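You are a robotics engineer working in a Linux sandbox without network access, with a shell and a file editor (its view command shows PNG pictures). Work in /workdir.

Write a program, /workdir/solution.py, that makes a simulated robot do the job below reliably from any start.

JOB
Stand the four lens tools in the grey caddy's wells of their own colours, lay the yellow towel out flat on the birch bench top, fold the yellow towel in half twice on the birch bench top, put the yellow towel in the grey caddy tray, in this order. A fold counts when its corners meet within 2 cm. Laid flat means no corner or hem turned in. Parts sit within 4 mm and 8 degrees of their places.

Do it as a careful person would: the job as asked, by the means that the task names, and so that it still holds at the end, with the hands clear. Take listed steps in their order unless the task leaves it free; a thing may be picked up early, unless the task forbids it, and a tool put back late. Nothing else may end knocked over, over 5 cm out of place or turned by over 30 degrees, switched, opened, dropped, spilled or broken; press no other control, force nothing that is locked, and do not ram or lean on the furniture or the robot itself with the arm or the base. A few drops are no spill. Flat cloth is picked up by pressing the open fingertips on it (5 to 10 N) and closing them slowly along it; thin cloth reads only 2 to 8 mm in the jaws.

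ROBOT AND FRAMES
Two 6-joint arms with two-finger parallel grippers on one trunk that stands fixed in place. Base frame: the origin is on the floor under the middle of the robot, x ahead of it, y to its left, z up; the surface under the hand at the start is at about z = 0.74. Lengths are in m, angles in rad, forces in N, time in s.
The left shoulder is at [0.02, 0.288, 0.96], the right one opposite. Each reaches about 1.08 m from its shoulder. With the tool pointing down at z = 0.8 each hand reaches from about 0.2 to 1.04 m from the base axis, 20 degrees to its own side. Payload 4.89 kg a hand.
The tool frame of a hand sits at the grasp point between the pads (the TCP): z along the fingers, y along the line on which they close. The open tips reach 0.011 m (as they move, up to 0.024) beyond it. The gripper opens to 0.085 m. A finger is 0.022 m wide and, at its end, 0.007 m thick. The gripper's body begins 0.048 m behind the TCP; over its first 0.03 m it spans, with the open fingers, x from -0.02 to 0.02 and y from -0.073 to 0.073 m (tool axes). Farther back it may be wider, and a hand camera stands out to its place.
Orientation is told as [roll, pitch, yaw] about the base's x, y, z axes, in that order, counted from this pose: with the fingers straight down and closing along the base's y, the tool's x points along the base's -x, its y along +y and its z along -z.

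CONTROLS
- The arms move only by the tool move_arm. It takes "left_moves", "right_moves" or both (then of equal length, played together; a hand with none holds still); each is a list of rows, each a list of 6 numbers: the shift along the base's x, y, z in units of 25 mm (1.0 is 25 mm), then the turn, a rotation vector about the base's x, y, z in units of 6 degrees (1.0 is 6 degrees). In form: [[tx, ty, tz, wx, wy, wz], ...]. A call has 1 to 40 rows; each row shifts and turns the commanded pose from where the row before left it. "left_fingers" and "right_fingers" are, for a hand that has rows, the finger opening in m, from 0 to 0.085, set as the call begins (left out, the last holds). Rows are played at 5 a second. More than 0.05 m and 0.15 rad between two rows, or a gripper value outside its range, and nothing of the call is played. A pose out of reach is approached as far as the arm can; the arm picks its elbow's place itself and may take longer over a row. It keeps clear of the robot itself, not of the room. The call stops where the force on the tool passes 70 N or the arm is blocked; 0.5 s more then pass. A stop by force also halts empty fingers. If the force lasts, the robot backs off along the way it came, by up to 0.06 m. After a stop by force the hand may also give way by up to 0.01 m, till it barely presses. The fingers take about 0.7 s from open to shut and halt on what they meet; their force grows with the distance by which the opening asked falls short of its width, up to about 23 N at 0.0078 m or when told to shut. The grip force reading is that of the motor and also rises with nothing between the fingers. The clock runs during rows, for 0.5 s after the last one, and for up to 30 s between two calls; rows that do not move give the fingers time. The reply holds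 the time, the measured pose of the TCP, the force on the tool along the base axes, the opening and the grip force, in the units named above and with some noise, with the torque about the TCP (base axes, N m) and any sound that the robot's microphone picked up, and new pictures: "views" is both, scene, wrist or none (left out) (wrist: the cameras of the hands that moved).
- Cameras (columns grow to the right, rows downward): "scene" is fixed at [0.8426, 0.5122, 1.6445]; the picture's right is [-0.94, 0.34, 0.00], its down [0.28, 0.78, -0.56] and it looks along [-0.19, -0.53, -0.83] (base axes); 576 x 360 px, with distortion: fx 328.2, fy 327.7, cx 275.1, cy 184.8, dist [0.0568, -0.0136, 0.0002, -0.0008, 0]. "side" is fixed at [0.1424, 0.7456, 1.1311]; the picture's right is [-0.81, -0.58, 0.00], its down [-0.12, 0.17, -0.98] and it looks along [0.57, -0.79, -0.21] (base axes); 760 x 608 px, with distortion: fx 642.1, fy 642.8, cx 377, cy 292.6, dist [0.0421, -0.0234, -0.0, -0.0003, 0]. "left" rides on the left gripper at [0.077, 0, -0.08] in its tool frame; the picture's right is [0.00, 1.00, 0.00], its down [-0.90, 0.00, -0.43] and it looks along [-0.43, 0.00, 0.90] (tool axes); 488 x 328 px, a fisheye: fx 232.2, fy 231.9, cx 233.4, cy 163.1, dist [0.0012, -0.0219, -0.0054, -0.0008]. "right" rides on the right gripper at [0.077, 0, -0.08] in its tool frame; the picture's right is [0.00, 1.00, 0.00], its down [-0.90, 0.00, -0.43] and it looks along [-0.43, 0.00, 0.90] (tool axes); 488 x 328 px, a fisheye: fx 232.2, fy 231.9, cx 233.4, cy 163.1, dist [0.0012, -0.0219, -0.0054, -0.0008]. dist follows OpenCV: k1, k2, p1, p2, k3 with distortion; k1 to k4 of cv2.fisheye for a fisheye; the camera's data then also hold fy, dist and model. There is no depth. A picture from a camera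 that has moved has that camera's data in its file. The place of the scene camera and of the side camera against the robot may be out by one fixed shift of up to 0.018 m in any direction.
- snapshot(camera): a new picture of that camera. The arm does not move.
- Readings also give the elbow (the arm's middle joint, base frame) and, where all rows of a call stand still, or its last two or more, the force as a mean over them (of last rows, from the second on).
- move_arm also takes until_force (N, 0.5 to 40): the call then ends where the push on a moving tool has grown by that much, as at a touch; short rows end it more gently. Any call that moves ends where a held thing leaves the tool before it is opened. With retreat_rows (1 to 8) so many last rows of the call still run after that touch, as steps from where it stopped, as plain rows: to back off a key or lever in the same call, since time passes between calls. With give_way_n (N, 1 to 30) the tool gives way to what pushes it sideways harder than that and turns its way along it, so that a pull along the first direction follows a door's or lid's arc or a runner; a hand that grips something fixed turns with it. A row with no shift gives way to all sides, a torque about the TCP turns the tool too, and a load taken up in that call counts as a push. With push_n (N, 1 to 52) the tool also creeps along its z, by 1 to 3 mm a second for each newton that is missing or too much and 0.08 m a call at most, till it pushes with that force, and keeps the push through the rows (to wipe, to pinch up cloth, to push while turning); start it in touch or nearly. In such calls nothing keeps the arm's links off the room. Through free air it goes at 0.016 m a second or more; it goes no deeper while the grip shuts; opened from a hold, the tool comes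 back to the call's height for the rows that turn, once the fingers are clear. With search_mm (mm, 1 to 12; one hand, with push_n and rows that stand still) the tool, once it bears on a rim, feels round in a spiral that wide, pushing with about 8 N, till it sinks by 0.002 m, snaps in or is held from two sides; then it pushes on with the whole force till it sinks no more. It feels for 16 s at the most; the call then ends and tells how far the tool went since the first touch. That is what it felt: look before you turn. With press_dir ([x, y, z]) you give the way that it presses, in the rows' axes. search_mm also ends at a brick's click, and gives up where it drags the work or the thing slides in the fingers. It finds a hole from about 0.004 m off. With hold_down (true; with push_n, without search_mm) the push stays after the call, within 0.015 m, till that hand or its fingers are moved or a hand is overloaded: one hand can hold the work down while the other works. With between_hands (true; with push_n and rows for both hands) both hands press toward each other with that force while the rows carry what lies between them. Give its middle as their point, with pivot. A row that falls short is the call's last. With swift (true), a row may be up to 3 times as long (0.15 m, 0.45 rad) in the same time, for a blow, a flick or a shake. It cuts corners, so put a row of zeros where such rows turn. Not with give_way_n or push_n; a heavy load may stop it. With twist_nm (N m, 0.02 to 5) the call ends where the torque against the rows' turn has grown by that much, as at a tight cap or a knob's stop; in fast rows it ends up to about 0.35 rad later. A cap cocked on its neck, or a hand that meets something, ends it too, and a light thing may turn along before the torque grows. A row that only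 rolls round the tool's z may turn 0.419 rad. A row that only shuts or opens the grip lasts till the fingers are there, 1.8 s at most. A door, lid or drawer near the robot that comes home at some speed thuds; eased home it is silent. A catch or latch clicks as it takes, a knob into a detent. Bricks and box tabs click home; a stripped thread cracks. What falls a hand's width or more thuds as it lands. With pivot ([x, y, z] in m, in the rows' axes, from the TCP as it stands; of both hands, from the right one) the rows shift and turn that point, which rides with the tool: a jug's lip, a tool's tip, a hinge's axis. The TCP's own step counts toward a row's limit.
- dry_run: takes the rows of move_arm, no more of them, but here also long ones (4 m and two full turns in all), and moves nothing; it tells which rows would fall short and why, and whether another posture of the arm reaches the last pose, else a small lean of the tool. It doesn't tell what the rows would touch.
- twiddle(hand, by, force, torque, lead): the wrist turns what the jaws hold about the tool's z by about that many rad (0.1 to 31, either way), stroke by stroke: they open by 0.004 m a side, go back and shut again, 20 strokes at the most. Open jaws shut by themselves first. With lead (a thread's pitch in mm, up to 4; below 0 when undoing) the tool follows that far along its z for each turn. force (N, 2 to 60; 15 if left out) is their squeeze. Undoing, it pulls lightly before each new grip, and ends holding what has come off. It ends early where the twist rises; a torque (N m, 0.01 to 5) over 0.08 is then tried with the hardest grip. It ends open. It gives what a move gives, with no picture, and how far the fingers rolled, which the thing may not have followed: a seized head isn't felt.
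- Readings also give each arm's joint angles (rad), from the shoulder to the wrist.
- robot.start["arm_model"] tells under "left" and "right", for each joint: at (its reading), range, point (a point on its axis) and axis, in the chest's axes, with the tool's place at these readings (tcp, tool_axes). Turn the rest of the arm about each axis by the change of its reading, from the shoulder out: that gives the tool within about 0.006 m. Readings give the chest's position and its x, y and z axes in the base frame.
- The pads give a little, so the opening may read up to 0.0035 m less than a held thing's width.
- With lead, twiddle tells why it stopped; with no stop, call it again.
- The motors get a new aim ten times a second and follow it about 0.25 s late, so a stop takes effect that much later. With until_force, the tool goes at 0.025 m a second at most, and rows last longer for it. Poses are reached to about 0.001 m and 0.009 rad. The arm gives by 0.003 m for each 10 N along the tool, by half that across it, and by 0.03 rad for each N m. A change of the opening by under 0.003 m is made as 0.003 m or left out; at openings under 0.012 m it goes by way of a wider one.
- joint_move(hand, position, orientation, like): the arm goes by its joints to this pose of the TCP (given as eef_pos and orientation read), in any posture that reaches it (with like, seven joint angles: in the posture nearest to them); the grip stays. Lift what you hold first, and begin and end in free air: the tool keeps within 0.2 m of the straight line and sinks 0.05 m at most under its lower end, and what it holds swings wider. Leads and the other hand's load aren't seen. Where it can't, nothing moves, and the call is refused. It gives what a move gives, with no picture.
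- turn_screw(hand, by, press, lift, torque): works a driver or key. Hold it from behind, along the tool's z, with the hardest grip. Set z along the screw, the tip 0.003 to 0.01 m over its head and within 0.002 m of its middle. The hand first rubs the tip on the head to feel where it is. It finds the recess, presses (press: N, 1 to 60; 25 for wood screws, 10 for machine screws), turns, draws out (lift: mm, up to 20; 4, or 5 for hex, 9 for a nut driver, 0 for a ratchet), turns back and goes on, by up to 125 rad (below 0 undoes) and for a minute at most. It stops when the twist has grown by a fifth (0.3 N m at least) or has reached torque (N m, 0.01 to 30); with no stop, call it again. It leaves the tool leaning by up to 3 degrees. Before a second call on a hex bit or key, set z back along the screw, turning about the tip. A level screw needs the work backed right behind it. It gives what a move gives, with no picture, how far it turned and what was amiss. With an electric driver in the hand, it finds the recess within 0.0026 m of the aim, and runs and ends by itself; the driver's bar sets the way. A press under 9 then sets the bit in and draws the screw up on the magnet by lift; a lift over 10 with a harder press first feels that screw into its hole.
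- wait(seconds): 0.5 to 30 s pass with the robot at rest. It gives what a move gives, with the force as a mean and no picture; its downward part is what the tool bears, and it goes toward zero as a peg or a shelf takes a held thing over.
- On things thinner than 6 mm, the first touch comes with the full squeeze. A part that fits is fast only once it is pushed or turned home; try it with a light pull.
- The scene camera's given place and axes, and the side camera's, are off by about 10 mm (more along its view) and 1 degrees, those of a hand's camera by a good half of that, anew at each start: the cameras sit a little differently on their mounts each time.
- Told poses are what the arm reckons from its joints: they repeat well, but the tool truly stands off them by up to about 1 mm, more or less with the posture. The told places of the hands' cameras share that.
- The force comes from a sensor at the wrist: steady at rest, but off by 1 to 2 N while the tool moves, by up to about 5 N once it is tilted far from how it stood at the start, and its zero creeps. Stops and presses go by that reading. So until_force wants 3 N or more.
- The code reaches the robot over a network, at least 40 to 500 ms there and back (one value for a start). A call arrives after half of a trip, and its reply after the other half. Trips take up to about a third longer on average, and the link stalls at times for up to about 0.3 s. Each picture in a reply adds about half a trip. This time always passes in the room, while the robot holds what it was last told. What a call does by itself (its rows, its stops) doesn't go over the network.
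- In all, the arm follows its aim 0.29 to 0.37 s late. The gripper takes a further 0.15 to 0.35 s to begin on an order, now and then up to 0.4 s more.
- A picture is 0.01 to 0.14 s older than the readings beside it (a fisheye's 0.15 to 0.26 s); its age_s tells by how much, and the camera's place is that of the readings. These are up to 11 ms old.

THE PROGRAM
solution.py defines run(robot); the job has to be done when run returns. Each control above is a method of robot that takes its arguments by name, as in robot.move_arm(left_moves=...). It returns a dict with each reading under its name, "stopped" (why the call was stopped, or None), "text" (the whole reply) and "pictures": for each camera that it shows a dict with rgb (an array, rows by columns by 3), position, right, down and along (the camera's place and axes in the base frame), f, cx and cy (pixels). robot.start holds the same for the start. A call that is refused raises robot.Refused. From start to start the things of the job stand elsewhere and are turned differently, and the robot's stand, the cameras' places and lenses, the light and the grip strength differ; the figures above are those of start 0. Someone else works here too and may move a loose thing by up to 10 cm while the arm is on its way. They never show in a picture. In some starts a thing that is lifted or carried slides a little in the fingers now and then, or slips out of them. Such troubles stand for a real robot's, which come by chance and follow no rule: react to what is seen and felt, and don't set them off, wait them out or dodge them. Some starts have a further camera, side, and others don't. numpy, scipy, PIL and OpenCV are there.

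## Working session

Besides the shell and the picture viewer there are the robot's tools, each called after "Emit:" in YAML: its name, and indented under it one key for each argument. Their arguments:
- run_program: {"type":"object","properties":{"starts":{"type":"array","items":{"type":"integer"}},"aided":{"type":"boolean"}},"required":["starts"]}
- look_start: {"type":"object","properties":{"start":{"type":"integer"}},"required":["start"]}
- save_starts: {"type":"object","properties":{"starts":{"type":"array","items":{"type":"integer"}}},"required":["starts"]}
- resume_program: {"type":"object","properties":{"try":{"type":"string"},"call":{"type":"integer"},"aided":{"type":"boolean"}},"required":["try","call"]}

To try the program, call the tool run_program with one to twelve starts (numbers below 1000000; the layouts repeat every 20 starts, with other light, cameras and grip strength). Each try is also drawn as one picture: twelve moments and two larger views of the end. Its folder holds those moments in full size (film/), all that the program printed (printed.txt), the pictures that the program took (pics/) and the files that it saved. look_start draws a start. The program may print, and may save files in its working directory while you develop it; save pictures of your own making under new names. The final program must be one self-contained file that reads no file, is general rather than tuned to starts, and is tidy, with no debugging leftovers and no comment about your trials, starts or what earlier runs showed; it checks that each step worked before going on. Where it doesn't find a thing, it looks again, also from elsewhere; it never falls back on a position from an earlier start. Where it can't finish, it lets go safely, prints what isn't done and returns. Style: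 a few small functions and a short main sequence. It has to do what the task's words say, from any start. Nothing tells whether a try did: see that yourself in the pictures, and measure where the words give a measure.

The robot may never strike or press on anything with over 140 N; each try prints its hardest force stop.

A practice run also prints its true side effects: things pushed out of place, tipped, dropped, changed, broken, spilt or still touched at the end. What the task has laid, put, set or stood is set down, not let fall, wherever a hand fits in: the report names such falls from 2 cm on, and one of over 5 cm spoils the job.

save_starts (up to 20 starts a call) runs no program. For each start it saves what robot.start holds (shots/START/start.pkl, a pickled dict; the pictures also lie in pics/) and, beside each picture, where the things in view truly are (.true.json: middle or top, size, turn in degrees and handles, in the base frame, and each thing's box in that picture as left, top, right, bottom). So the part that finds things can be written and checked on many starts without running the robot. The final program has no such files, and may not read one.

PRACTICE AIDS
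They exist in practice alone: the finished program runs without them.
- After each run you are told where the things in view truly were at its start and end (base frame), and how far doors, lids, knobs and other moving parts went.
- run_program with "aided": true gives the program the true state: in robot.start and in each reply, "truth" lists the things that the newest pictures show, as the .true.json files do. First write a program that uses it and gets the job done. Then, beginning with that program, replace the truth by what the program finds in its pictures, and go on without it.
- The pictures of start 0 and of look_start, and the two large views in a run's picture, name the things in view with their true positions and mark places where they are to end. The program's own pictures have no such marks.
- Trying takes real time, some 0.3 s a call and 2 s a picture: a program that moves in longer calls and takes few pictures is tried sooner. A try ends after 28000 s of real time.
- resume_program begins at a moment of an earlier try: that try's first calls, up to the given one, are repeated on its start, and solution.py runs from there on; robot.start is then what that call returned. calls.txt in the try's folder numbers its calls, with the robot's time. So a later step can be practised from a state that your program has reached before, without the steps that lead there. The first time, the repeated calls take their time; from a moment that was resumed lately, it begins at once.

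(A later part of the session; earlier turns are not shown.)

```bash
cd /workdir/dev; cat p2_rig.py; cat p3_tools.py
```

```text
# ---------------------------------------------------------------- arms

def in_reach(hand, position, rotation, limit=0.805):
    """Whether the arm's wrist joint stays within the length of upper arm and forearm."""
    wrist = position - 0.242 * rotation[:, 2] - [0.06, 0.42 * SIDE[hand], 0.96]
    azimuth = np.arctan2(wrist[1], wrist[0]) + SIDE[hand] * np.arcsin(0.134 / max(np.hypot(*wrist[:2]), 0.135))
    normal = np.array([-np.sin(azimuth), np.cos(azimuth), 0])
    return np.linalg.norm(wrist - 0.1 * unit(np.cross(rotation[:, 2], normal)) + SIDE[hand] * 0.134 * normal) < limit


def leaned(hand, position, rotation, outward=None):
    """The pose, with the fingers pointed away from the shoulder as far as reaching it needs."""
    outward = position[:2] - [0.06, 0.42 * SIDE[hand]] if outward is None else outward
    for tilt in range(0, 75, 3):
        tilted = turn([outward[1], -outward[0], 0], tilt) @ rotation
        if in_reach(hand, position, tilted):
            break
    return position, tilted


class Rig:
    """The robot, moved by poses in the base frame, and what it last reported."""

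    def __init__(self, robot):
        self.robot, self.state = robot, robot.start
        self.mounts = {hand: np.zeros(6) for hand in SIDE}

    def pose(self, hand):
        rotation = Rotation.from_euler("xyz", self.state[f"{hand}_orientation"]).as_matrix() @ DOWN
        return np.array(self.state[f"{hand}_eef_pos"], float), rotation

    def width(self, hand):
        return self.state[f"{hand}_gripper_width"]

    def force(self, hand):
        return np.array(self.state[f"{hand}_ft_force"], float)

    def rows(self, paths, step, spin):
        now, rows = {hand: self.pose(hand) for hand in paths}, {hand: [] for hand in paths}
        for goals in zip(*paths.values()):
            goals = dict(zip(paths, goals))
            shifts = {h: goals[h][0] - now[h][0] for h in paths}
            turns = {h: Rotation.from_matrix(goals[h][1] @ now[h][1].T).as_rotvec(degrees=True) for h in paths}
            count = int(max(max(np.linalg.norm(shifts[h]) / step, np.linalg.norm(turns[h]) / spin) for h in paths)) + 1
            for hand in paths:
                rows[hand] += [np.r_[shifts[hand] / 0.025, turns[hand] / 6] / count] * count
            now = goals
        return {hand: np.array(rows[hand]).tolist() for hand in paths}

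    def play(self, rows, fingers=None, **options):
        if fingers is not None:
            options.update({f"{h}_fingers": float(fingers[h] if isinstance(fingers, dict) else fingers) for h in rows})
        self.state = self.robot.move_arm(**{f"{hand}_moves": rows[hand] for hand in rows}, **options)

    def move(self, paths, step=0.045, spin=8.2, rest=0, views="none", **options):
        """Lead each hand through its list of poses; tell whether all got to the last one."""
        rows = {hand: r + [[0] * 6] * rest for hand, r in self.rows(paths, step, spin).items()}
        count = len(next(iter(rows.values())))
        for first in range(0, count, 40):
            self.play({hand: r[first:first + 40] for hand, r in rows.items()},
                      views=views if first + 40 >= count else "none", **options)
            if self.state["stopped"]:
                return False
        return all(np.linalg.norm(self.pose(hand)[0] - path[-1][0]) < 0.008 for hand, path in paths.items())

    def shift(self, hands, offset, **options):
        return self.move({hand: [(self.pose(hand)[0] + offset, self.pose(hand)[1])] for hand in hands}, **options)

    def grip(self, hands, opening, rows=1, **options):
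        self.play({hand: [[0] * 6] * rows for hand in hands}, fingers=opening, **options)

    def view(self, hand):
        pictures = self.state.get("pictures") or {}
        if hand not in pictures:
            pictures = self.robot.snapshot(camera=hand)["pictures"]
        return View(pictures[hand], self.mounts[hand])

    def look(self, hand, *path, **options):
        self.move({hand: list(path)}, rest=2, views="wrist", **options)
        return self.view(hand)


# ---------------------------------------------------------------- caddy

def well_place(caddy, colour):
    """The caddy is (x, y, angle): the middle of its row of wells and the direction toward its tray."""
    return caddy[:2] + TOOLS[colour].well_offset * np.array([-np.sin(caddy[2]), np.cos(caddy[2])])


def see_well(view, colour, xy, span):
    radius = TOOLS[colour].well_radius
    return locate(view, colour, [(1000 * WELL_FLOOR, radius), (1000 * WELL_RIM, radius)], xy, span)


def match_caddy(view):
    """The caddy's pose from at least three coloured patches spaced like its wells."""
    blobs = {colour: view.blobs(colour, 0.018) for colour in TOOLS}
    best, best_score = None, 2.0
    for a, b in itertools.combinations(TOOLS, 2):
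        apart = TOOLS[b].well_offset - TOOLS[a].well_offset
        for p, q in itertools.product(blobs[a], blobs[b]):
            if abs(np.linalg.norm(q - p) / abs(apart) - 1) < 0.15:
                along = unit((q - p) / apart)
                caddy = np.r_[p - TOOLS[a].well_offset * along, np.arctan2(-along[0], along[1])]
                misses = [min([np.linalg.norm(xy - well_place(caddy, c)) for xy in blobs[c]] + [1]) for c in TOOLS]
                score = sum(max(0, 1 - miss / 0.015) for miss in misses)
                if score > best_score:
                    best, best_score = caddy, score
    return best


def find_caddy(rig):
    for xy in ((0.68, -0.25), (0.78, -0.3), (0.6, -0.1), (0.6, -0.45), (0.75, -0.05), (0.5, -0.25)):
        caddy = match_caddy(rig.look("right", leaned("right", above(xy, 0.24), upright())))
        if caddy is not None:
            return caddy
    raise GiveUp("the caddy was not found")


def calibrate(rig, hand, caddy, stations):
    """Fit the hand camera's mount to views of the wells; the right hand also fits the caddy's pose."""
    pictures = [rig.look(hand, leaned(hand, above(caddy[:2] + offset, height), upright(yaw))).picture
                for offset, height, yaw in stations]

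    def misfit(x):
        views = [View(picture, x[:6]) for picture in pictures]
        errors = [views[i].project(above(well_place(x[6:], colour), 0.016)) - pixel for i, colour, pixel in seen]
        return np.r_[np.ravel(errors), 20 * x[:3], 30 * x[3:6], (1 if hand == "right" else 1000) * (x[6:] - caddy)]

    fit = np.r_[rig.mounts[hand], caddy]
    for span in (0.028, 0.004):
        seen = []
        for (i, picture), colour in itertools.product(enumerate(pictures), TOOLS):
            view = View(picture, fit[:6])
            xy, share = see_well(view, colour, well_place(fit[6:], colour), span)
            if share > 0.7:
                seen.append((i, colour, view.project(above(xy, 0.016))))
        fit = least_squares(misfit, fit, loss="soft_l1" if span > 0.01 else "cauchy", f_scale=0.5, x_scale=0.01).x
    dbg("calibrated", hand, len(seen), fit, np.median(abs(misfit(fit)[:-9])), abs(misfit(fit)[:-9]).max())  #D
    rig.mounts[hand] = fit[:6]
    return fit[6:]


def survey(rig):
    caddy = find_caddy(rig)
    caddy = calibrate(rig, "right", caddy, [((0.06, 0), 0.14, 0), ((0, 0.02), 0.16, -70), ((0.05, 0), 0.25, 0),
                                            ((0, -0.02), 0.16, 80)])
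    rig.move({"right": [(above(caddy[:2] + [-0.1, -0.2], 0.25), upright())]})
    calibrate(rig, "left", caddy, [((0.06, 0.14), 0.22, 0), ((0.02, 0.1), 0.15, -45), ((0.02, 0.08), 0.16, -100)])
    park(rig, "left")
    return caddy


def park(rig, hand):
    here, rotation = rig.pose(hand)
    path = [leaned(hand, above(here, TRAVEL), rotation)] if here[2] < TABLE + TRAVEL - 0.01 else []
    rig.move({hand: path + [(above([0.5, 0.48 * SIDE[hand]], 0.27), upright())]})


# ---------------------------------------------------------------- lens tools

@functools.cache
def hand_points(opening):
    """Points on the fingers, the gripper's body and the camera, in the tool frame."""
    half = opening / 2
    boxes = [((-0.011, 0.011), (half, half + 0.009), (0.0, 0.024)), ((-0.011, 0.011), (half, half + 0.015), (-0.02, 0.0)),
             ((-0.018, 0.018), (half, half + 0.032), (-0.05, -0.02)), ((-0.02, 0.02), (0, 0.068), (-0.078, -0.048)),
             ((-0.055, 0.1), (0, 0.02), (-0.1, -0.072)), ((-0.04, 0.04), (0, 0.045), (-0.12, -0.078))]
    points = np.vstack([list(itertools.product(*[np.linspace(a, b, int((b - a) / 0.008) + 2) for a, b in box]))
                        for box in boxes])
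    return np.vstack([points, points * [1, -1, 1]])


def clearance(points, places):
    """The least distance from any of the points to the tools standing at these places."""
    least = 0.1
    for colour, xy in places.items():
        profile = np.array(TOOLS[colour].profile) / 1000 + [WELL_FLOOR, 0]
        heights = points[:, 2] - TABLE
        aside = np.linalg.norm(points[:, :2] - xy, axis=1) - np.interp(heights, *profile.T)
        least = min(least, np.hypot(np.maximum(aside, 0), np.maximum(heights - profile[-1, 0], 0)).min())
    return least


def free_yaw(hand, position, opening, others, liked):
    """The turn of the hand, near the one liked, that keeps it clear of the other tools on its way down."""
    points = hand_points(opening)
    return max(range(-105, 121, 15), key=lambda yaw: min(
        clearance(points @ upright(yaw).T + position, others), 0.012) - 0.00002 * abs(yaw - liked))


def see_tool(view, colour, xy, span):
    tool = TOOLS[colour]
    return locate(view, colour, tool.profile, xy, span, tool.profile[:tool.coloured])


def spot_tool(view, colour, caddy):
    """The best sighting of a tool anywhere but at its well: (place, share of its outline seen)."""
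    well = view.hit(view.project(above(well_place(caddy, colour), 0.016)), 0.035)[0]
    sightings = [see_tool(view, colour, xy, 0.022) for xy in view.blobs(colour, 0.035) if np.linalg.norm(xy - well) > 0.02]
    sightings = [s for s in sightings if np.linalg.norm(s[0] - well_place(caddy, colour)) > 0.025]
    return max(sightings, key=lambda s: s[1], default=(None, 0))


def find_tools(rig, caddy, colours):
    best = {colour: (None, 0.25) for colour in colours}
    for i, offset in enumerate(((-0.1, -0.08), (-0.1, 0.12), (-0.1, 0.3), (0.08, 0.2), (0.08, -0.05), (-0.05, -0.2))):
        view = rig.look("right", leaned("right", above(caddy[:2] + offset, 0.2), upright()))
        for colour in colours:
            best[colour] = max(best[colour], spot_tool(view, colour, caddy), key=lambda s: s[1])
        if i > 0 and all(xy is not None for xy, _ in best.values()):
            break
    dbg("tools", best)  #D
    return {colour: xy for colour, (xy, _) in best.items() if xy is not None}


def pick_tool(rig, colour, places, caddy):
    """Take the tool from above; tell whether it is in the hand."""
    tool, others = TOOLS[colour], {c: xy for c, xy in places.items() if c != colour}
    opening = tool.grip_width + 0.016
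    yaw = free_yaw("right", above(places[colour], tool.grip_height), opening, others, 0)
    view = rig.look("right", (above(places[colour], TRAVEL - 0.015), upright(yaw)), fingers=opening)
    xy, share = see_tool(view, colour, places[colour], 0.012)
    dbg("pick", colour, yaw, xy, xy - places[colour], share)  #D
    if share < 0.2:
        return False
    places[colour] = xy
    view = rig.look("right", (above(xy, tool.grip_height + 0.03), upright(yaw)), step=0.02)
    dbg("   low", *see_tool(view, colour, xy, 0.006))  #D
    if not rig.move({"right": [(above(xy, tool.grip_height), upright(yaw))]}, step=0.005, until_force=6, views="wrist"):
        rig.shift(["right"], [0, 0, 0.09])
        return False
    rig.grip(["right"], 0.0, views="wrist")
    if abs(rig.width("right") - tool.grip_width) > 0.008:
        rig.grip(["right"], opening)
        rig.shift(["right"], [0, 0, 0.09])
        return False
    return True


def carry_height(colour, start, goal, others):
    """The least height of the tool's foot at which tool and hand pass the other tools."""
    tool = TOOLS[colour]
    ring = [(r / 1000 * np.cos(a), r / 1000 * np.sin(a), tool.grip_height - z / 1000)
            for z, r in tool.profile for a in np.arange(0, 6.28, 0.4)]
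    points = np.vstack([hand_points(tool.grip_width), ring])
    for height in np.arange(0.05, 0.14, 0.012):
        if all(clearance(points @ upright(yaw).T + above(xy, height + tool.grip_height), others) > 0.006
               for *xy, yaw in np.linspace(start, goal, 25)):
            break
    return height


def lower_into(rig, colour, well, yaw):
    """Lower the held tool into its well, feeling round for the opening where its foot meets the rim."""
    seated = TOOLS[colour].grip_height + WELL_FLOOR
    start = seated + WELL_RIM + 0.012
    offsets = sorted(itertools.product(range(-2, 3), range(-1, 2)), key=lambda o: (o[0] + 0.1) ** 2 + 3 * o[1] ** 2)
    for offset in offsets:
        xy = well - (upright(yaw) @ [*offset, 0])[:2] * 0.002
        rig.move({"right": [(above(xy, start), upright(yaw))]}, step=0.02)
        rig.move({"right": [(above(xy, seated - 0.005), upright(yaw))]}, step=0.004, until_force=4, views="wrist")
        height = rig.pose("right")[0][2] - TABLE
        dbg("   peck", offset, height - seated, rig.state["right_moment"])  #D
        if rig.width("right") < 0.01 or height < seated + 0.016:
            return rig.width("right") > 0.01
        start = height + 0.004
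        rig.shift(["right"], [0, 0, 0.004])
    return False


def place_tool(rig, colour, places, caddy):
    tool, others = TOOLS[colour], {c: xy for c, xy in places.items() if c != colour}
    here, rotation = rig.pose("right")
    well, held_yaw = well_place(caddy, colour), heading(-rotation[:, 0])
    opening = tool.grip_width + 0.012
    yaw = free_yaw("right", above(well, tool.grip_height + WELL_FLOOR), opening, others, held_yaw)
    beyond = well + 0.035 * direction(yaw)
    height = tool.grip_height + carry_height(colour, [*here[:2], held_yaw], [*beyond, yaw], others)
    dbg("place", colour, yaw, height - tool.grip_height)  #D
    rig.look("right", (above(here, height), rotation))  #D
    view = rig.look("right", (above(here, height), rotation), (above(beyond, height), upright(yaw)), step=0.03)
    xy, share = see_well(view, colour, well, 0.012)
    dbg("   well", xy - well, share)  #D
    rig.move({"right": [(above(well, height), upright(yaw))]})
    lower_into(rig, colour, well, yaw)
    rig.grip(["right"], opening)
    view = rig.look("right", (above(well, TRAVEL - 0.015), upright(yaw)))
    places[colour] = well
    return True


def stow_tools(rig, caddy):
    places = find_tools(rig, caddy, list(TOOLS))
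    for colour in TOOLS:
        for _ in range(3):
            if colour in places and pick_tool(rig, colour, places, caddy) and place_tool(rig, colour, places, caddy):
                break
            places.update(find_tools(rig, caddy, [colour]))
    park(rig, "right")
    return places
```

```bash
cd /workdir/dev; cat p4_cloth.py; cat e5.py; cat dbg.py
```

```text
# ---------------------------------------------------------------- seeing the towel

def aim(hand, target, distance):
    """A pose from which the camera sees the bench round a point, clear of the fingers."""
    for pitch in range(12, -50, -3):
        rotation = turn([0, 1, 0], pitch) @ upright()
        position = above(target, 0) - rotation @ (np.array([0.077, 0, -0.08]) + distance * unit([-0.22, 0, 1]))
        if in_reach(hand, position, rotation):
            break
    return position, rotation


def overview(rig, xy, distance=0.52):
    aside = above([xy[0] - 0.15, min(xy[1] - 0.38, -0.25)], 0.28), upright()
    rig.move({"left": [aim("left", xy, distance)], "right": [aside]}, rest=2, views="wrist", fingers=0.085)
    return rig.view("left")


def work_spot(rig, caddy):
    """The middle of the bare patch of bench beside the caddy, nearest the robot, that takes the spread towel."""
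    grid = np.stack(np.meshgrid(np.arange(0.3, 1.3, 0.005), np.arange(-0.6, 0.9, 0.005), indexing="ij"), axis=-1)
    view = overview(rig, caddy[:2] + [0.06, 0.34])
    mask = colour_mask(view.rgb, "wood") | colour_mask(view.rgb, "yellow")
    free = sample(mask, view.project(np.dstack([grid, np.full(grid.shape[:2], TABLE)])))
    free = cv2.morphologyEx(free, cv2.MORPH_CLOSE, np.ones((5, 5)))
    for width in (81, 75, 69):
        spots = grid[cv2.erode(free, np.ones((77, width)), borderValue=0) > 0]
        if len(spots):
            return spots[spots[:, 0] < spots[:, 0].min() + 0.012].mean(axis=0)
    raise GiveUp("no room on the bench to spread the towel")


def towel_outline(view, height=0.003):
    """The towel's outline on the bench: points 2 mm apart, anticlockwise, or None."""
    rgb = cv2.resize(view.rgb, None, fx=3, fy=3, interpolation=cv2.INTER_LINEAR)
    mask = cv2.morphologyEx(colour_mask(rgb, "yellow"), cv2.MORPH_CLOSE, np.ones((5, 5)))
    contour = max(cv2.findContours(mask, cv2.RETR_EXTERNAL, cv2.CHAIN_APPROX_NONE)[0], key=cv2.contourArea, default=[])
    if len(contour) < 200:
        return None
    points = view.hit((contour[::3, 0] - 1) / 3, height)
    if cv2.contourArea(points.astype(np.float32), True) < 0:
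        points = points[::-1]
    points = np.vstack([points, points[:1]])
    length = np.r_[0, np.cumsum(np.linalg.norm(np.diff(points, axis=0), axis=1))]
    return np.column_stack([np.interp(np.arange(0, length[-1], 0.002), length, p) for p in points.T])


def area(outline):
    return cv2.contourArea(outline.astype(np.float32))


Vertex = collections.namedtuple("Vertex", "xy angle outward")


def vertex_at(outline, i):
    ahead, behind = outline[(i + 16) % len(outline)] - outline[i], outline[i - 16] - outline[i]
    angle = (heading(behind) - heading(ahead)) % 360
    return Vertex(outline[i], angle, heading(ahead) + angle / 2 + 180)


def vertices(outline):
    """The outline's outward corners."""
    found = [vertex_at(outline, i) for i in range(len(outline))]
    angles = np.array([vertex.angle for vertex in found])
    sharpest = np.min([np.roll(angles, k) for k in range(-12, 13)], axis=0)
    return [found[i] for i in np.flatnonzero((angles == sharpest) & (angles < 150))]


def box_corners(outline):
    """The outline's far left, far right, near right and near left corners."""
    box = cv2.boxPoints(cv2.minAreaRect(outline.astype(np.float32)))
    box = box[np.argsort([(90 - heading(corner - box.mean(axis=0))) % 360 for corner in box])]
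    return [vertex_at(outline, np.linalg.norm(outline - corner, axis=1).argmin()) for corner in box]


def sides(corners):
    return np.array([np.linalg.norm(corners[i].xy - corners[(i + 1) % 4].xy) for i in range(4)])


def is_flat(outline):
    corners = box_corners(outline)
    return (area(outline) > 0.94 * TOWEL ** 2 and sides(corners).min() > 0.95 * TOWEL
            and max(abs(corner.angle - 90) for corner in corners) < 22)


# ---------------------------------------------------------------- pinching the towel

Pinch = collections.namedtuple("Pinch", "cost xy rotation outward opening edge")
GAP = 0.004  # between the cloth's edge and the outer fingertip


def tip_pose(xy, height, rotation):
    """The pose that has the fingertips at this height over xy."""
    return above(xy, height + 0.011 * abs(rotation[2, 0]) + 0.012 * abs(rotation[2, 1])) - 0.024 * rotation[:, 2], rotation


def carry_pose(hand, xy, height, yaw, outward=None):
    return tip_pose(xy, height, leaned(hand, above(xy, height + 0.03), upright(yaw), outward)[1])


def yaw_of(rotation):
    return heading([rotation[1, 1], -rotation[0, 1]])


def pinches(hand, outline, vertex, opening, obstacles):
    """Ways to stand one fingertip on the cloth near a vertex and the other just beyond its edge."""
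    edge = outline[np.linalg.norm(outline - vertex.xy, axis=1) < 0.04]
    found = []
    for swing in np.linspace(-1, 1, 5) * np.clip(min(vertex.angle, 180 - vertex.angle) / 2, 10, 45):
        outward = vertex.outward + swing
        along, across = direction(outward), direction(outward + 90)
        offset = 0.012 * swing / 45
        strip = edge[abs((edge - vertex.xy) @ across - offset) < 0.0135]
        xy = vertex.xy + offset * across + (((strip - vertex.xy) @ along).max() + GAP - opening / 2) * along
        for yaw in (wrap(outward - 90), wrap(outward + 90)):
            for lean in (0, 8, -8, 16, -16, 24, -24):
                rotation = turn([*across, 0], P("tilt", hand)) @ turn([*along, 0], lean) @ upright(yaw)
                position, _ = tip_pose(xy, 0, rotation)
                if -160 < yaw * SIDE[hand] < 130 and in_reach(hand, position + [0, 0, 0.03], rotation):
                    if clearance(hand_points(opening) @ rotation.T + position, obstacles) > 0.008:
                        found.append(Pinch(0.002 * abs(lean) + 0.00003 * abs(yaw), xy, rotation, outward, opening, edge))
                    break
    return found


def follow_edge(view, pinch):
    """The pinch, moved with the cloth's edge as a close picture shows it, or None if the edge is gone."""
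    steps = np.roll(pinch.edge, -2, axis=0) - np.roll(pinch.edge, 2, axis=0)
    good = np.linalg.norm(steps, axis=1) < 0.01
    points = np.c_[pinch.edge, np.full(len(steps), TABLE + 0.003)][good]
    normals = view.project(points + np.c_[steps[:, 1], -steps[:, 0], 0 * steps[:, 0]][good] * 0.3) - view.project(points)
    mask = cv2.GaussianBlur(view.mask("yellow"), (0, 0), 2)
    stay = 1 - 200 * np.linspace(-0.012, 0.012, 25) ** 2
    shift, share = slide(view, mask, points, normals, 0.012, 0.001, lambda d: d * np.outer(stay, stay).reshape(-1, 1))
    dbg("   edge", shift, share)  #D
    return pinch._replace(xy=pinch.xy + shift, edge=pinch.edge + shift) if share > 0.15 else None


def squeeze(rig, plans):
    """Press the open fingertips on the cloth and close them; return the pinches that hold nothing."""
    hands = list(plans)
    rig.move({h: [tip_pose(p.xy, 0.006, p.rotation)] for h, p in plans.items()}, step=0.015, views="wrist")
    rig.grip(hands, None, rows=3, push_n=7, press_dir=[0, 0, -1])
    rig.grip(hands, 0.0, rows=3, push_n=7, press_dir=[0, 0, -1])
    rig.shift(hands, [0, 0, 0.012], step=0.012)
    rig.grip(hands, 0.0, rows=2, views="wrist")
    return {h: p for h, p in plans.items() if rig.width(h) < 0.001}


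def take(rig, plans):
    """Pinch the cloth as planned; return the pinches made, or None if a hand stays empty."""
    plans = dict(plans)
    rig.move({h: [leaned(h, above(p.xy, 0.15), p.rotation), tip_pose(p.xy, 0.05, p.rotation)] for h, p in plans.items()},
             fingers={h: p.opening for h, p in plans.items()}, rest=2, views="wrist")
    plans = {h: follow_edge(rig.view(h), p) for h, p in plans.items()}
    if None in plans.values():
        return None
    for attempt in range(3):
        todo = plans if attempt == 0 else missed
        keep("pinch", plans=dict(todo), params=dict(PARAMS), attempt=attempt)  #D
        missed = squeeze(rig, todo)
        dbg("PINCH", attempt, *["%s o%.3f t%d w%.4f/%.0f" % (h, p.opening, P("tilt", h), rig.width(h), rig.state[h + "_gripper_force"]) for h, p in todo.items()])  #D
        if not missed or attempt == 2:
            return None if missed else plans
        missed = {h: p._replace(opening=p.opening + 0.015, xy=p.xy - 0.0075 * direction(p.outward)) for h, p in missed.items()}
        rig.move({h: [tip_pose(p.xy, 0.05, p.rotation)] for h, p in missed.items()},
                 fingers={h: p.opening for h, p in missed.items()}, rest=3, views="wrist")
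        missed = {h: follow_edge(rig.view(h), p) or p for h, p in missed.items()}
        plans.update(missed)


def carry(rig, poses, **options):
    """Move the hands on to their poses, also when the cloth slips out of one of them."""
    for _ in range(3):
        if rig.move({h: [pose] for h, pose in poses.items()}, **options) or "left the tool" not in (rig.state["stopped"] or ""):
            break


def let_go(rig, hands, strokes=None):
    """Open the hands; with strokes, smooth the held tips down on the way out."""
    rig.grip(hands, {h: P("release", h) for h in hands} if strokes else 0.04, views="wrist")
    if strokes:
        rig.move({h: [(rig.pose(h)[0] + [*strokes[h] * P("wipe", h), 0], rig.pose(h)[1])] for h in hands}, step=0.012)
    rig.move({h: [leaned(h, above(rig.pose(h)[0], 0.13), rig.pose(h)[1])] for h in hands}, views="wrist")


# ---------------------------------------------------------------- spreading the towel

def choose_pair(outline, held_x, obstacles, rng):
    """A pinch for each hand at the two vertices most like the ends of one hem."""
    tips = vertices(outline)
    ways = {(h, i): pinches(h, outline, v, P("opening", h), obstacles) for h in BOTH for i, v in enumerate(tips)}
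    costs = [0.0015 * min(abs(v.angle - 88), 40 if v.angle < 88 else 90) - 0.3 * np.clip(v.xy[0] - held_x, 0, 0.3)
             + 0.01 * rng.random() for v in tips]
    options = []
    for (i, p), (j, q) in itertools.permutations(enumerate(tips), 2):
        length, along = np.linalg.norm(p.xy - q.xy), wrap(heading(p.xy - q.xy), 90)
        if length < 0.15 or not -10 < along < 190:
            continue
        aside = (outline - q.xy) @ direction(along + 90)
        cost = costs[i] + costs[j] + 0.6 * abs(length - TOWEL) + 0.6 * min(aside.max(), -aside.min())
        plans = {}
        for hand, k in zip(BOTH, (i, j)):
            def bother(way):
                inward = SIDE[hand] * way.rotation[:2, 0] @ direction(along) < -0.3
                skew = abs(direction(way.outward) @ direction(along))
                return way.cost + 0.02 * abs(skew - P("skew", hand)) + inward * (1 if length < 0.27 else 0.02)
            plans[hand] = min(ways[hand, k], key=bother, default=None)
            cost += bother(plans[hand]) if plans[hand] else 1
        options.append((cost, plans))
    cost, plans = min(options, key=lambda option: option[0], default=(1, None))
    return plans if cost < 0.8 else None


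def drape(rig, plans, spot):
    """Lift the towel by two points, draw it taut between them and lay it down toward the robot."""
    chord = plans["left"].xy - plans["right"].xy
    middle, half, along = plans["right"].xy + chord / 2, np.linalg.norm(chord) / 2 - 0.005, wrap(heading(chord), 90)
    yaws = {h: 90 * np.sign(wrap(yaw_of(p.rotation) - along + 90)) for h, p in plans.items()}

    def poses(xy, height, angle=90):
        return {h: carry_pose(h, xy + SIDE[h] * half * direction(angle), height, yaws[h] + angle - 90, [1, 0]) for h in BOTH}

    carry(rig, poses((middle + spot) / 2, 0.16, (along + 90) / 2))
    carry(rig, poses(spot - [0.03, 0], 0.35), views="wrist")
    if all(rig.width(h) > 0.0005 for h in BOTH):
        rig.move({h: [(rig.pose(h)[0] + [0, SIDE[h] * (0.21 - half), 0], rig.pose(h)[1])] for h in BOTH},
                 step=0.005, until_force=3, views="both")
        half = (rig.pose("left")[0][1] - rig.pose("right")[0][1]) / 2 - 0.003
    far = next(x for x in np.arange(0.21, -0.2, -0.01) if all(r[2, 2] < -0.65 for _, r in poses(spot + [x, 0], 0.33).values()))
    dbg("   far", far, "half", half)  #D
    carry(rig, poses(spot + [far, 0], 0.33), rest=2)
    carry(rig, poses(spot + [-0.1, 0], 0.04), step=0.03)
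    carry(rig, poses(spot + [-0.135, 0], 0.005), step=0.015, views="wrist")
    let_go(rig, BOTH, {h: np.array([-1.0, 0]) for h in BOTH})


def shake_out(rig, outline, spot, obstacles, rng):
    """Hang the towel from one of its tips and lay it down lengthwise."""
    ways = [(way.cost + 0.0005 * v.angle + 0.03 * rng.random(), h, way) for v in vertices(outline) for h in BOTH
            for way in pinches(h, outline, v, 0.045, obstacles)]
    _, hand, way = min(ways, key=lambda option: option[0])
    if take(rig, {hand: way}):
        for xy, height in ((way.xy, 0.15), (spot + [0.1, 0], 0.42), (spot + [-0.135, 0], 0.01)):
            carry(rig, {hand: carry_pose(hand, xy, height, yaw_of(way.rotation))})
    let_go(rig, [hand])


def spread_towel(rig, spot, obstacles, rng):
    """Drape the towel until it lies flat; return its outline."""
    held_x, flats = np.inf, 0
    for _ in range(ROUNDS):
        shuffle_params()  #D
        outline = towel_outline(overview(rig, spot))
        corners = box_corners(outline)  #D
        dbg("ROUND cover %.2f" % (area(outline) / TOWEL ** 2), is_flat(outline), sides(corners), [int(c.angle) for c in corners], PARAMS)  #D
        flats += is_flat(outline)
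        if is_flat(outline) and flats > EXTRA:
            keep("plan", outline=outline, plans={})  #D
            return outline
        plans = choose_pair(outline, held_x, obstacles, rng)
        keep("plan", outline=outline, plans=plans or {})  #D
        if plans is None:
            shake_out(rig, outline, spot, obstacles, rng)
        elif plans := take(rig, plans):
            drape(rig, plans, spot)
            held_x = spot[0] - 0.135
        else:
            let_go(rig, BOTH)
    return None


# ---------------------------------------------------------------- folding the towel

def fold(rig, outline, moves, opening, obstacles):
    """Carry points of the towel's edge over to the opposite edge; moves gives each hand's (vertex, goal)."""
    toward = heading(sum(goal - vertex.xy for vertex, goal in moves.values()))
    plans = {h: min(pinches(h, outline, vertex, opening[h], obstacles),
                    key=lambda way: way.cost + 0.0003 * abs(wrap(way.outward - toward + 180))) for h, (vertex, _) in moves.items()}
    keep("plan", outline=outline, plans=plans)  #D
    made = take(rig, plans)
    if not made:
        return let_go(rig, list(moves))
    ends, turns = {}, {}
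    for h, (vertex, goal) in moves.items():
        held = plans[h].xy - vertex.xy - (made[h].opening - plans[h].opening / 2 - P("slack", h)) * direction(plans[h].outward)
        ends[h] = goal + held - 2 * (held @ direction(toward)) * direction(toward)
        turns[h] = -2 * wrap(plans[h].outward - toward + 180)
    span = np.mean([np.linalg.norm(ends[h] - made[h].xy) for h in moves])
    for part, height in ((0.2, 0.3 * span), (0.5, 0.48 * span), (0.8, 0.28 * span), (0.97, 0.03), (1, P("drop", "left"))):
        carry(rig, {h: carry_pose(h, p.xy + part * (ends[h] - p.xy), height, yaw_of(p.rotation) + part * turns[h])
                    for h, p in made.items()}, step=0.02, views="wrist")
    let_go(rig, list(moves), {h: direction(made[h].outward + 180 + turns[h]) for h in moves})


def fold_towel(rig, outline, spot, obstacles):
    far_left, far_right, near_right, near_left = box_corners(outline)
    fold(rig, outline, {"left": (far_left, near_left.xy), "right": (far_right, near_right.xy)},
         {h: P("opening", h) for h in BOTH}, obstacles)
    outline = towel_outline(overview(rig, spot, 0.4))
    far_left, far_right, near_right, near_left = corners = box_corners(outline)
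    dbg("FOLD1", sides(corners), [c.xy.round(3).tolist() for c in corners], PARAMS)  #D
    share = P("share", "left")
    shuffle_params()  #D
    vertex = vertex_at(outline, np.linalg.norm(outline - near_left.xy - share * (far_left.xy - near_left.xy), axis=1).argmin())
    fold(rig, outline, {"left": (vertex, near_right.xy + share * (far_right.xy - near_right.xy))}, {"left": P("opening2", "left")}, obstacles)
    outline = towel_outline(overview(rig, spot, 0.4))
    corners = box_corners(outline)  #D
    dbg("FOLD2", share, sides(corners), [c.xy.round(3).tolist() for c in corners], PARAMS)  #D
    return outline


def put_in_tray(rig, outline, caddy, obstacles):
    far_left, far_right, near_right, near_left = box_corners(outline)
    vertex = vertex_at(outline, np.linalg.norm(outline - (far_left.xy + near_left.xy) / 2, axis=1).argmin())
    way = min(pinches("right", outline, vertex, 0.05, obstacles), key=lambda way: way.cost + 0.001 * abs(way.outward - vertex.outward))
    keep("plan", outline=outline, plans={"right": way})  #D
    if take(rig, {"right": way}):
        tray, yaw = caddy[:2] + TRAY_OFFSET * direction(np.degrees(caddy[2])), np.degrees(caddy[2])
        across = direction(yaw + 90)
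        for xy, height in ((way.xy - 0.06 * across, 0.12), (way.xy - 0.08 * across, 0.2), (tray - 0.07 * across, 0.2), (tray - 0.07 * across, 0.145),
                           (tray + 0.03 * across, 0.04), (tray + 0.04 * across, 0.014)):
            carry(rig, {"right": carry_pose("right", xy, height, yaw)}, step=0.025, views="wrist")
    let_go(rig, ["right"])
    view = rig.look("right", aim("right", caddy[:2] + [TRAY_OFFSET, 0], 0.35), fingers=0.085)
    park(rig, "right")


ROUNDS, EXTRA = 8, 1
PARAMS = {}
CHOICES = dict(opening=(0.024, 0.032, 0.042), tilt=(0, 2), skew=(0, 0.707), release=(0.012, 0.025), wipe=(0.0, 0.04, 0.04),
               slack=(0.004,), drop=(0.008,), share=(0.0, 0.25, 0.5), opening2=(0.035, 0.05))
def P(name, hand):
    return PARAMS[name][hand == "right"]
def shuffle_params():
    PARAMS.update({k: [v[i] for i in RNG.integers(len(v), size=2)] for k, v in CHOICES.items()})
def run(robot):
    global RNG
    RNG = np.random.default_rng(int(1e4 * abs(sum(robot.start["left_eef_pos"]) + 7 * sum(robot.start["right_eef_pos"]))) + 1)
    shuffle_params()
    rig = Rig(robot)
    caddy = survey(rig)
    places = stow_tools(rig, caddy)
    keep("mounts", mounts=rig.mounts, caddy=caddy)
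    spot = work_spot(rig, caddy)
    dbg("spot", spot, spot - caddy[:2])
    outline = spread_towel(rig, spot, places, np.random.default_rng(0))
    if outline is not None:
        outline = fold_towel(rig, outline, spot, places)
        put_in_tray(rig, outline, caddy, places)


import pickle as _pickle, time as _time, traceback as _tb
_LOG = []
_F = open("dbg.txt", "w")
def dbg(*a):
    print(*[np.round(x, 4).tolist() if isinstance(x, (np.ndarray, np.floating)) else x for x in a], file=_F, flush=True)
def truth(st, name):
    return next((t for t in st.get("truth") or [] if t["name"] == name), None)
def keep(tag, **kw):
    if "plans" in kw: kw["plans"] = {h: p._asdict() for h, p in kw["plans"].items()}
    _LOG.append(dict(tag=tag, **kw))
class _Spy:
    def __init__(s, robot):
        s._r = robot; s.start = robot.start; s.Refused = robot.Refused; s.n = 0; s.t0 = _time.time(); s.truth = {}
        s._see(robot.start)
    def _see(s, st):
        for t in st.get("truth") or []: s.truth[t["name"]] = t
    def __getattr__(s, name):
        def call(**kw):
            s.n += 1
            st = getattr(s._r, name)(**kw); s._see(st)
            if "t" in st:
                hs = [h for h in SIDE if h + "_moves" in kw]
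                opts = {k: (round(v, 4) if isinstance(v, float) else v) for k, v in kw.items() if not k.endswith("_moves") and v != "none"}
                extra = [l[:110] for l in st["text"].split("\n") if not l.startswith(("left_", "right_", "chest", "t:")) and "allow a turn" not in l]
                dbg("#%d t=%.1f r=%.0f" % (s.n, st["t"], _time.time() - s.t0), len(kw.get(hs[0] + "_moves")) if hs else name, *["%s %s %s F%s w%.4f/%.0f" % (h[0].upper(), st[h + "_eef_pos"], np.degrees(st[h + "_orientation"]).round().astype(int).tolist(), st[h + "_ft_force"], st[h + "_gripper_width"], st[h + "_gripper_force"]) for h in hs], opts, *extra)
            if st.get("pictures"):
                _LOG.append(dict(tag="pic", n=s.n, st=st))
                t = truth(st, "yellow towel")
                if t and getattr(s, "last", None) != t["own_corners"]:
                    s.last = t["own_corners"]; dbg("      towel", t["own_corners"], t["top_z"], t["lies_open"])
            return st
        return call
_run = run
def run(robot):
    try:
        _run(_Spy(robot))
    except Exception:
        dbg(_tb.format_exc()); raise
    finally:
        _pickle.dump(_LOG, open("log.pkl", "wb"))
```

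```bash
cd /workdir/dev; cat xb.py; cat x3.py; cat t2.py; cat mock.py
```

```text
def P(name, hand): return dict(tilt=0)[name]
PARAMS = {}
def corners(rig):
    return np.array(rig.robot.truth["yellow towel"]["own_corners"])

def shot(rig, spot, tag):
    rig.move({"right": [(above(spot + [-0.15, -0.38], 0.28), upright())], "left": [aim("left", spot, 0.45)]}, rest=2, views="both", fingers=0.085)
    c = corners(rig)
    dbg("SHOT", tag, [round(1000 * np.linalg.norm(c[i] - c[j])) for i, j in ((0, 1), (1, 2), (2, 3), (3, 0), (0, 2), (1, 3))])

def xpinch(rig, plans, opening=0.042, force=7):
    hands = list(plans)
    rig.move({h: [leaned(h, above(xy, 0.13), R), tip_pose(xy, 0.03, R)] for h, (xy, R) in plans.items()}, fingers=opening)
    rig.move({h: [tip_pose(xy, 0.008, R)] for h, (xy, R) in plans.items()}, step=0.015, views="wrist")
    rig.grip(hands, None, rows=3, push_n=force, press_dir=[0, 0, -1])
    rig.grip(hands, 0.0, rows=3, push_n=force, press_dir=[0, 0, -1], views="wrist")
    rig.shift(hands, [0, 0, 0.02], step=0.015, views="both")
    return all(rig.width(hand) > 0.0005 for hand in hands)

def near_far(c):
    order = np.argsort(c[:, 0]); n, f = c[order[:2], :2], c[order[2:], :2]
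    n, f = n[np.argsort(-n[:, 1])], f[np.argsort(-f[:, 1])]
    return dict(zip(BOTH, n)), dict(zip(BOTH, f))

def xdrape(rig, spot, opening=0.036):
    n, f = near_far(corners(rig))
    xy = {h: n[h] - (opening / 2 - 0.004) * direction(135 * SIDE[h]) for h in BOTH}
    xpinch(rig, {h: (xy[h], upright(45 * SIDE[h])) for h in BOTH}, opening)
    half = np.linalg.norm(xy["left"] - xy["right"]) / 2
    def go(x, z, **k):
        carry(rig, {h: carry_pose(h, np.array([x, spot[1] + SIDE[h] * half]), z, 45 * SIDE[h], [1, 0]) for h in BOTH}, views="both", **k)
    go(spot[0] - 0.05, 0.2); go(spot[0], 0.35)
    rig.move({h: [(rig.pose(h)[0] + [0, SIDE[h] * (0.21 - half), 0], rig.pose(h)[1])] for h in BOTH}, step=0.005, until_force=3, views="both")
    half = (rig.pose("left")[0][1] - rig.pose("right")[0][1]) / 2 - 0.003
    go(spot[0] + 0.16, 0.32); go(spot[0] - 0.09, 0.04, step=0.03); go(spot[0] - 0.125, 0.004, step=0.015)
    rig.grip(BOTH, 0.04, views="both")
    rig.shift(BOTH, [0, 0, 0.1], views="both")

def xfold1(rig, spot, bias=0.0):
    n, f = near_far(corners(rig))
    mid = {h: (n[h] + f[h]) / 2 + [bias, 0] for h in BOTH}
    across = unit(mid["left"] - mid["right"]); a = heading(across) - 90
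    xy = {h: mid[h] - SIDE[h] * 0.018 * across for h in BOTH}
    xpinch(rig, {h: (xy[h], upright(a - 90 * SIDE[h])) for h in BOTH}, 0.045)
    half = np.linalg.norm(xy["left"] - xy["right"]) / 2
    c = (xy["left"] + xy["right"]) / 2
    def go(x, z, **k):
        carry(rig, {h: carry_pose(h, np.array([x, c[1] + SIDE[h] * half]), z, -90 * SIDE[h], [1, 0]) for h in BOTH}, step=0.02, views="both", **k)
    go(c[0], 0.17); go(c[0] + 0.08, 0.16); go(c[0] - 0.06, 0.03); go(c[0] - 0.085, 0.008)
    rig.grip(BOTH, 0.025, views="both")
    rig.shift(BOTH, [0, 0, 0.1], views="both")

def xfold2(rig, spot, inset, opening, force, hand="right", way=-1):
    c = corners(rig)[:, :2]
    l, r = c[c[:, 1] > c[:, 1].mean()].mean(axis=0), c[c[:, 1] < c[:, 1].mean()].mean(axis=0)
    a = heading(l - r) - 90
    xy = (l + r) / 2 - inset * direction(a)

    xpinch(rig, {hand: (xy, upright(a))}, opening, force)
    def go(dy, z, **k):
        carry(rig, {hand: carry_pose(hand, xy + [0, dy * way], z, 0)}, step=0.02, views="both", **k)
    go(0, 0.08); go(0, 0.18); go(-0.08, 0.16); go(0, 0.09); go(0.06, 0.035); go(0.085, 0.012)
    rig.grip([hand], 0.03, views="both")
    rig.shift([hand], [0, 0, 0.1], views="both")

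def xmove(rig, hand, edge, outward, opening, length, lean=0, force=8):
    d = direction(outward); yaw = wrap(outward - 90) if abs(wrap(outward - 90)) < 100 else wrap(outward + 90)
    xy = edge - (opening / 2 - 0.005) * d
    xpinch(rig, {hand: (xy, upright(yaw))}, opening, force)
    def go(s, z, tilt=0):
        carry(rig, {hand: tip_pose(xy + s * d, z, turn([-d[1], d[0], 0], tilt) @ upright(yaw))}, step=0.02, views="both")
    go(-0.03, 0.09); go(-0.06, length + 0.03); go(-length + 0.02, length); go(-length / 2, length / 2 + 0.01, lean / 2); go(-0.01, 0.03, lean); go(0.01, 0.012, lean)
    rig.grip([hand], 0.04 if not lean else 0.025, views="both")
    rig.shift([hand], [0, 0, 0.1], views="both")
    c = corners(rig)
    dbg("SHOT", [round(1000 * np.linalg.norm(c[i] - c[j])) for i, j in ((0, 1), (1, 2), (2, 3), (3, 0), (0, 2), (1, 3))])
def run(robot):
    rig = Rig(robot)
    o = towel_outline(overview(rig, np.array([0.76, 0.16]), 0.35))
    fl, fr, nr, nl = cs = box_corners(o)
    dbg(sides(cs), [c.xy for c in cs])
    xmove(rig, "left", np.array([0.851, 0.226]), 45, 0.06, 0.19)
import sys,pickle,glob,time; sys.path.insert(0,'..')
dbg=print; keep=lambda *a,**k:None
exec(''.join(open(f).read() for f in 'p1_core.py p2_rig.py p3_tools.py'.split()))
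def see_held(view, colour, position):
    tool, image, found = TOOLS[colour], view.mask(colour), []
    for sag in np.arange(-0.004, 0.042, 0.002):
        foot = position[2] - TABLE - tool.grip_height - sag
        points, normals = silhouette(view, np.array(tool.profile[:tool.coloured]) + [1000 * foot, 0], position[:2])
        shift, share = slide(view, image, points, 2 * normals, 0.004, 0.001, lambda d: d)
        found.append((share, sag, *shift))
    return max(found)
rows=[]
for run in sorted(glob.glob('../runs/008_start*')):
    L=pickle.load(open(run+'/log.pkl','rb')); m=[e for e in L if e['tag']=='mounts'][0]
    for e in L:
        if e['tag']=='mounts': break
        if e['tag']!='pic' or 'right' not in e['st']['pictures']: continue
        st=e['st']
        if st['right_gripper_force']<10 or st['right_gripper_width']<0.01: continue
        p=np.array(st['right_eef_pos'])
        for c,t in TOOLS.items():
            tr=next((x for x in st['truth'] if x['name']==t.name),None)
            if tr and np.linalg.norm(np.array(tr['centre'][:2])-p[:2])<0.012:
                v=View(st['pictures']['right'],m['mounts']['right']); t0=time.time(); r=see_held(v,c,p)
                sag=p[2]-t.grip_height-tr['foot_top_z'][0]
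                rows.append((run[-2:],e['n'],c,sag,r[1],r[0],tr['tilt'],np.array(tr['centre'][:2])-p[:2],np.array(r[2:]),time.time()-t0))
for c in TOOLS:
    R=[r for r in rows if r[2]==c]; d=np.array([r[4]-r[3] for r in R])*1e3
    print(c,len(R),'err mean %.1f sd %.1f min %.1f max %.1f'%(d.mean(),d.std(),d.min(),d.max()),'share',np.percentile([r[5] for r in R],[0,10,50]).round(2),'t',np.mean([r[-1] for r in R]).round(2), 'xyerr',np.abs([r[7]-r[8] for r in R]).mean(0).round(4), 'xy',np.abs([r[7] for r in R]).mean(0).round(4))
seen=set()
for r in rows:
    if (abs(r[3])>0.004 or abs(r[4]-r[3])>0.005) and (r[0],r[2],round(r[3],2)) not in seen: seen.add((r[0],r[2],round(r[3],2))); print(r[0],r[1],r[2],'sag %.1f est %.1f share %.2f tilt %d'%(r[3]*1e3,r[4]*1e3,r[5],r[6]),r[7].round(4),r[8].round(4))
"""Kinematic stand-in with painted pictures: only for catching exceptions and unreachable poses."""
import sys,pickle,os,time; import numpy as np, cv2
from scipy.spatial.transform import Rotation as Rot
os.makedirs('/tmp/mock',exist_ok=True); src=open('/workdir/solution.py').read(); os.chdir('/tmp/mock')
S={}; exec(compile(src,'/workdir/solution.py','exec'),S)
bx,by=(float(a) for a in sys.argv[1:3]); front=bx-0.3325; wells=np.array([front+0.134,by-0.5,0])
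st0=pickle.load(open('/workdir/shots/0/start.pkl','rb')); P0=st0['pictures']['left']
COL=dict(red=(170,35,40),orange=(210,100,20),green=(40,120,50),blue=(30,80,170))
class Refused(Exception): pass
class Mock:
    Refused=Refused
    def __init__(s):
        s.p={h:np.array(st0[h+'_eef_pos']) for h in ('left','right')}; s.R={h:S['DOWN'].copy() for h in s.p}; s.w={h:0.085 for h in s.p}
        s.tools={c:np.array([front+0.05,wells[1]-0.1+0.1*i,0.74]) for i,c in enumerate(COL)}; s.held=None; s.t=0; s.n=0; s.cloth={h:False for h in s.p}
        c=np.array([front+0.19,wells[1]+0.34]); a=0.156
        sq=[(a,a),(a,-a),(-a,-a),(-a,a)]
        s.shapes=[c+np.array(q) for q in ([(0.1,0),(0.03,0.03),(0,0.1),(-0.1,0.02),(-0.02,-0.1)],[(-0.14,0.21),(-0.14,-0.21),(0.08,0.02)])+(sq,)*int(sys.argv[3])+([(0,a),(0,-a),(-a,-a),(-a,a)],[(0,0),(0,-a),(-a,-a),(-a,0)],[(0.17,-0.26),(0.17,-0.42),(0.01,-0.42),(0.01,-0.26)])]
        s.start=s.state('both',[])
    def pic(s,h):
        R,p=s.R[h],s.p[h]; ax=np.array([[0,1,0],[-0.9026,0,-0.4305],[-0.4305,0,0.9026]])@R.T
        d=dict(P0,position=p+R@[0.077,0,-0.08],right=ax[0],down=ax[1],along=ax[2]); v=S['View'](d,np.zeros(6))
        im=np.full((328,488,3),90,np.uint8); px=np.mgrid[0:328,0:488][::-1].reshape(2,-1).T
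        if not hasattr(s,'loc'): s.loc=v.rays(px)@ax.T
        r=s.loc@ax; xy=v.place[:2]+r[:,:2]*((0.74-v.place[2])/np.minimum(r[:,2:],-1e-3)); f=im.reshape(-1,3)
        f[(xy[:,0]>front)&(xy[:,0]<front+0.665)&(xy[:,1]>by-0.7)&(xy[:,1]<by+0.7)]=(190,157,107)
        f[(abs(xy[:,0]-wells[0]-0.114)<0.14)&(abs(xy[:,1]-wells[1])<0.118)]=(60,60,62)
        f[np.linalg.norm(xy-[front+0.22,wells[1]+0.66],axis=1)<0.1]=(30,110,110)
        m=cv2.fillPoly(np.zeros((2000,2000),np.uint8),[np.round((s.shapes[0]+[0,1])*1000).astype(np.int32)],1)
        ij=np.clip(np.round((xy+[0,1])*1000),0,1999).astype(int); f[m[ij[:,1],ij[:,0]]>0]=(190,160,45)
        a=np.linspace(0,6.283,24); ring=np.c_[np.cos(a),np.sin(a),0*a]; discs=[]
        for c,t in S['TOOLS'].items():
            discs+=[(np.r_[S['well_place'](wells,c),0.74+z],t.well_radius/1000,COL[c]) for z in np.linspace(0.003,0.0265,12)]
            pr=np.array(t.profile)/1000
            discs+=[(s.tools[c]+[0,0,z],np.interp(z,*pr.T),COL[c] if z<=pr[t.coloured-1,0] else (220,220,220)) for z in np.linspace(0,pr[-1,0],40)]
        for c,r,col in sorted(discs,key=lambda d:d[0][2]):
            q=v.project(c+r*ring)
            if abs(q).max()<900: cv2.fillConvexPoly(im,np.round(q*16).astype(np.int32),col,cv2.LINE_AA,4)
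        return dict(d,rgb=im)
    def state(s,views,hands,stopped=None):
        d=dict(t=s.t,stopped=stopped,text='',pictures={h:s.pic(h) for h in (s.p if views=='both' else hands if views=='wrist' else [])})
        for h in s.p:
            d.update({h+'_eef_pos':s.p[h].round(4).tolist(),h+'_orientation':Rot.from_matrix(s.R[h]@S['DOWN']).as_euler('xyz').round(3).tolist(),h+'_ft_force':[0,0,0],h+'_moment':[0,0,0],h+'_gripper_width':s.w[h],h+'_gripper_force':0 if s.w[h]>0.01 and not s.held else 30})
        return d
    def snapshot(s,camera): return dict(stopped=None,text='',pictures={camera:s.pic(camera)})
    def move_arm(s,views='none',**k):
        hands=[h for h in s.p if h+'_moves' in k]; stopped=None; drop=False
        assert len({len(k[h+'_moves']) for h in hands})==1
        for h in hands:
            rows=np.array(k[h+'_moves']); assert len(rows)<=40 and np.linalg.norm(rows[:,:3],axis=1).max()<=2 and np.linalg.norm(rows[:,3:],axis=1).max()*6<=8.59
            w=k.get(h+'_fingers')
            if w is not None:
                assert 0<=w<=0.085; s.w[h]=w
                near=[c for c,q in s.tools.items() if np.linalg.norm(q[:2]-s.p[h][:2])<0.01 and s.p[h][2]<q[2]+0.08]
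                if w==0 and near: s.held=near[0]; s.w[h]=S['TOOLS'][near[0]].grip_width
                elif w==0: s.w[h]=0.002; s.cloth[h]=True
                else:
                    drop|=s.cloth[h]; s.cloth[h]=False
                    if h=='right': s.held=None
            for i,r in enumerate(rows):
                d=r[:3]*0.025
                if 'until_force' in k and ((s.held and s.tools[s.held][2]+d[2]<0.743) or (s.cloth[h] and i>4)): stopped='force'; break
                s.p[h]=s.p[h]+d; s.R[h]=Rot.from_rotvec(r[3:]*6,degrees=True).as_matrix()@s.R[h]
                if h=='right' and s.held: s.tools[s.held]=s.tools[s.held]+d
                if not S['in_reach'](h,s.p[h],s.R[h],0.815): print('REACH',s.n+1,i,h,s.p[h].round(3),s.R[h][:,2].round(2))
            if 'push_n' in k: s.p[h][2]=0.7655
        if drop and len(s.shapes)>1: s.shapes.pop(0)
        s.t+=0.6+0.2*len(rows); s.n+=1
        return s.state(views,hands,stopped)
S['run'](Mock()); print('done')
```

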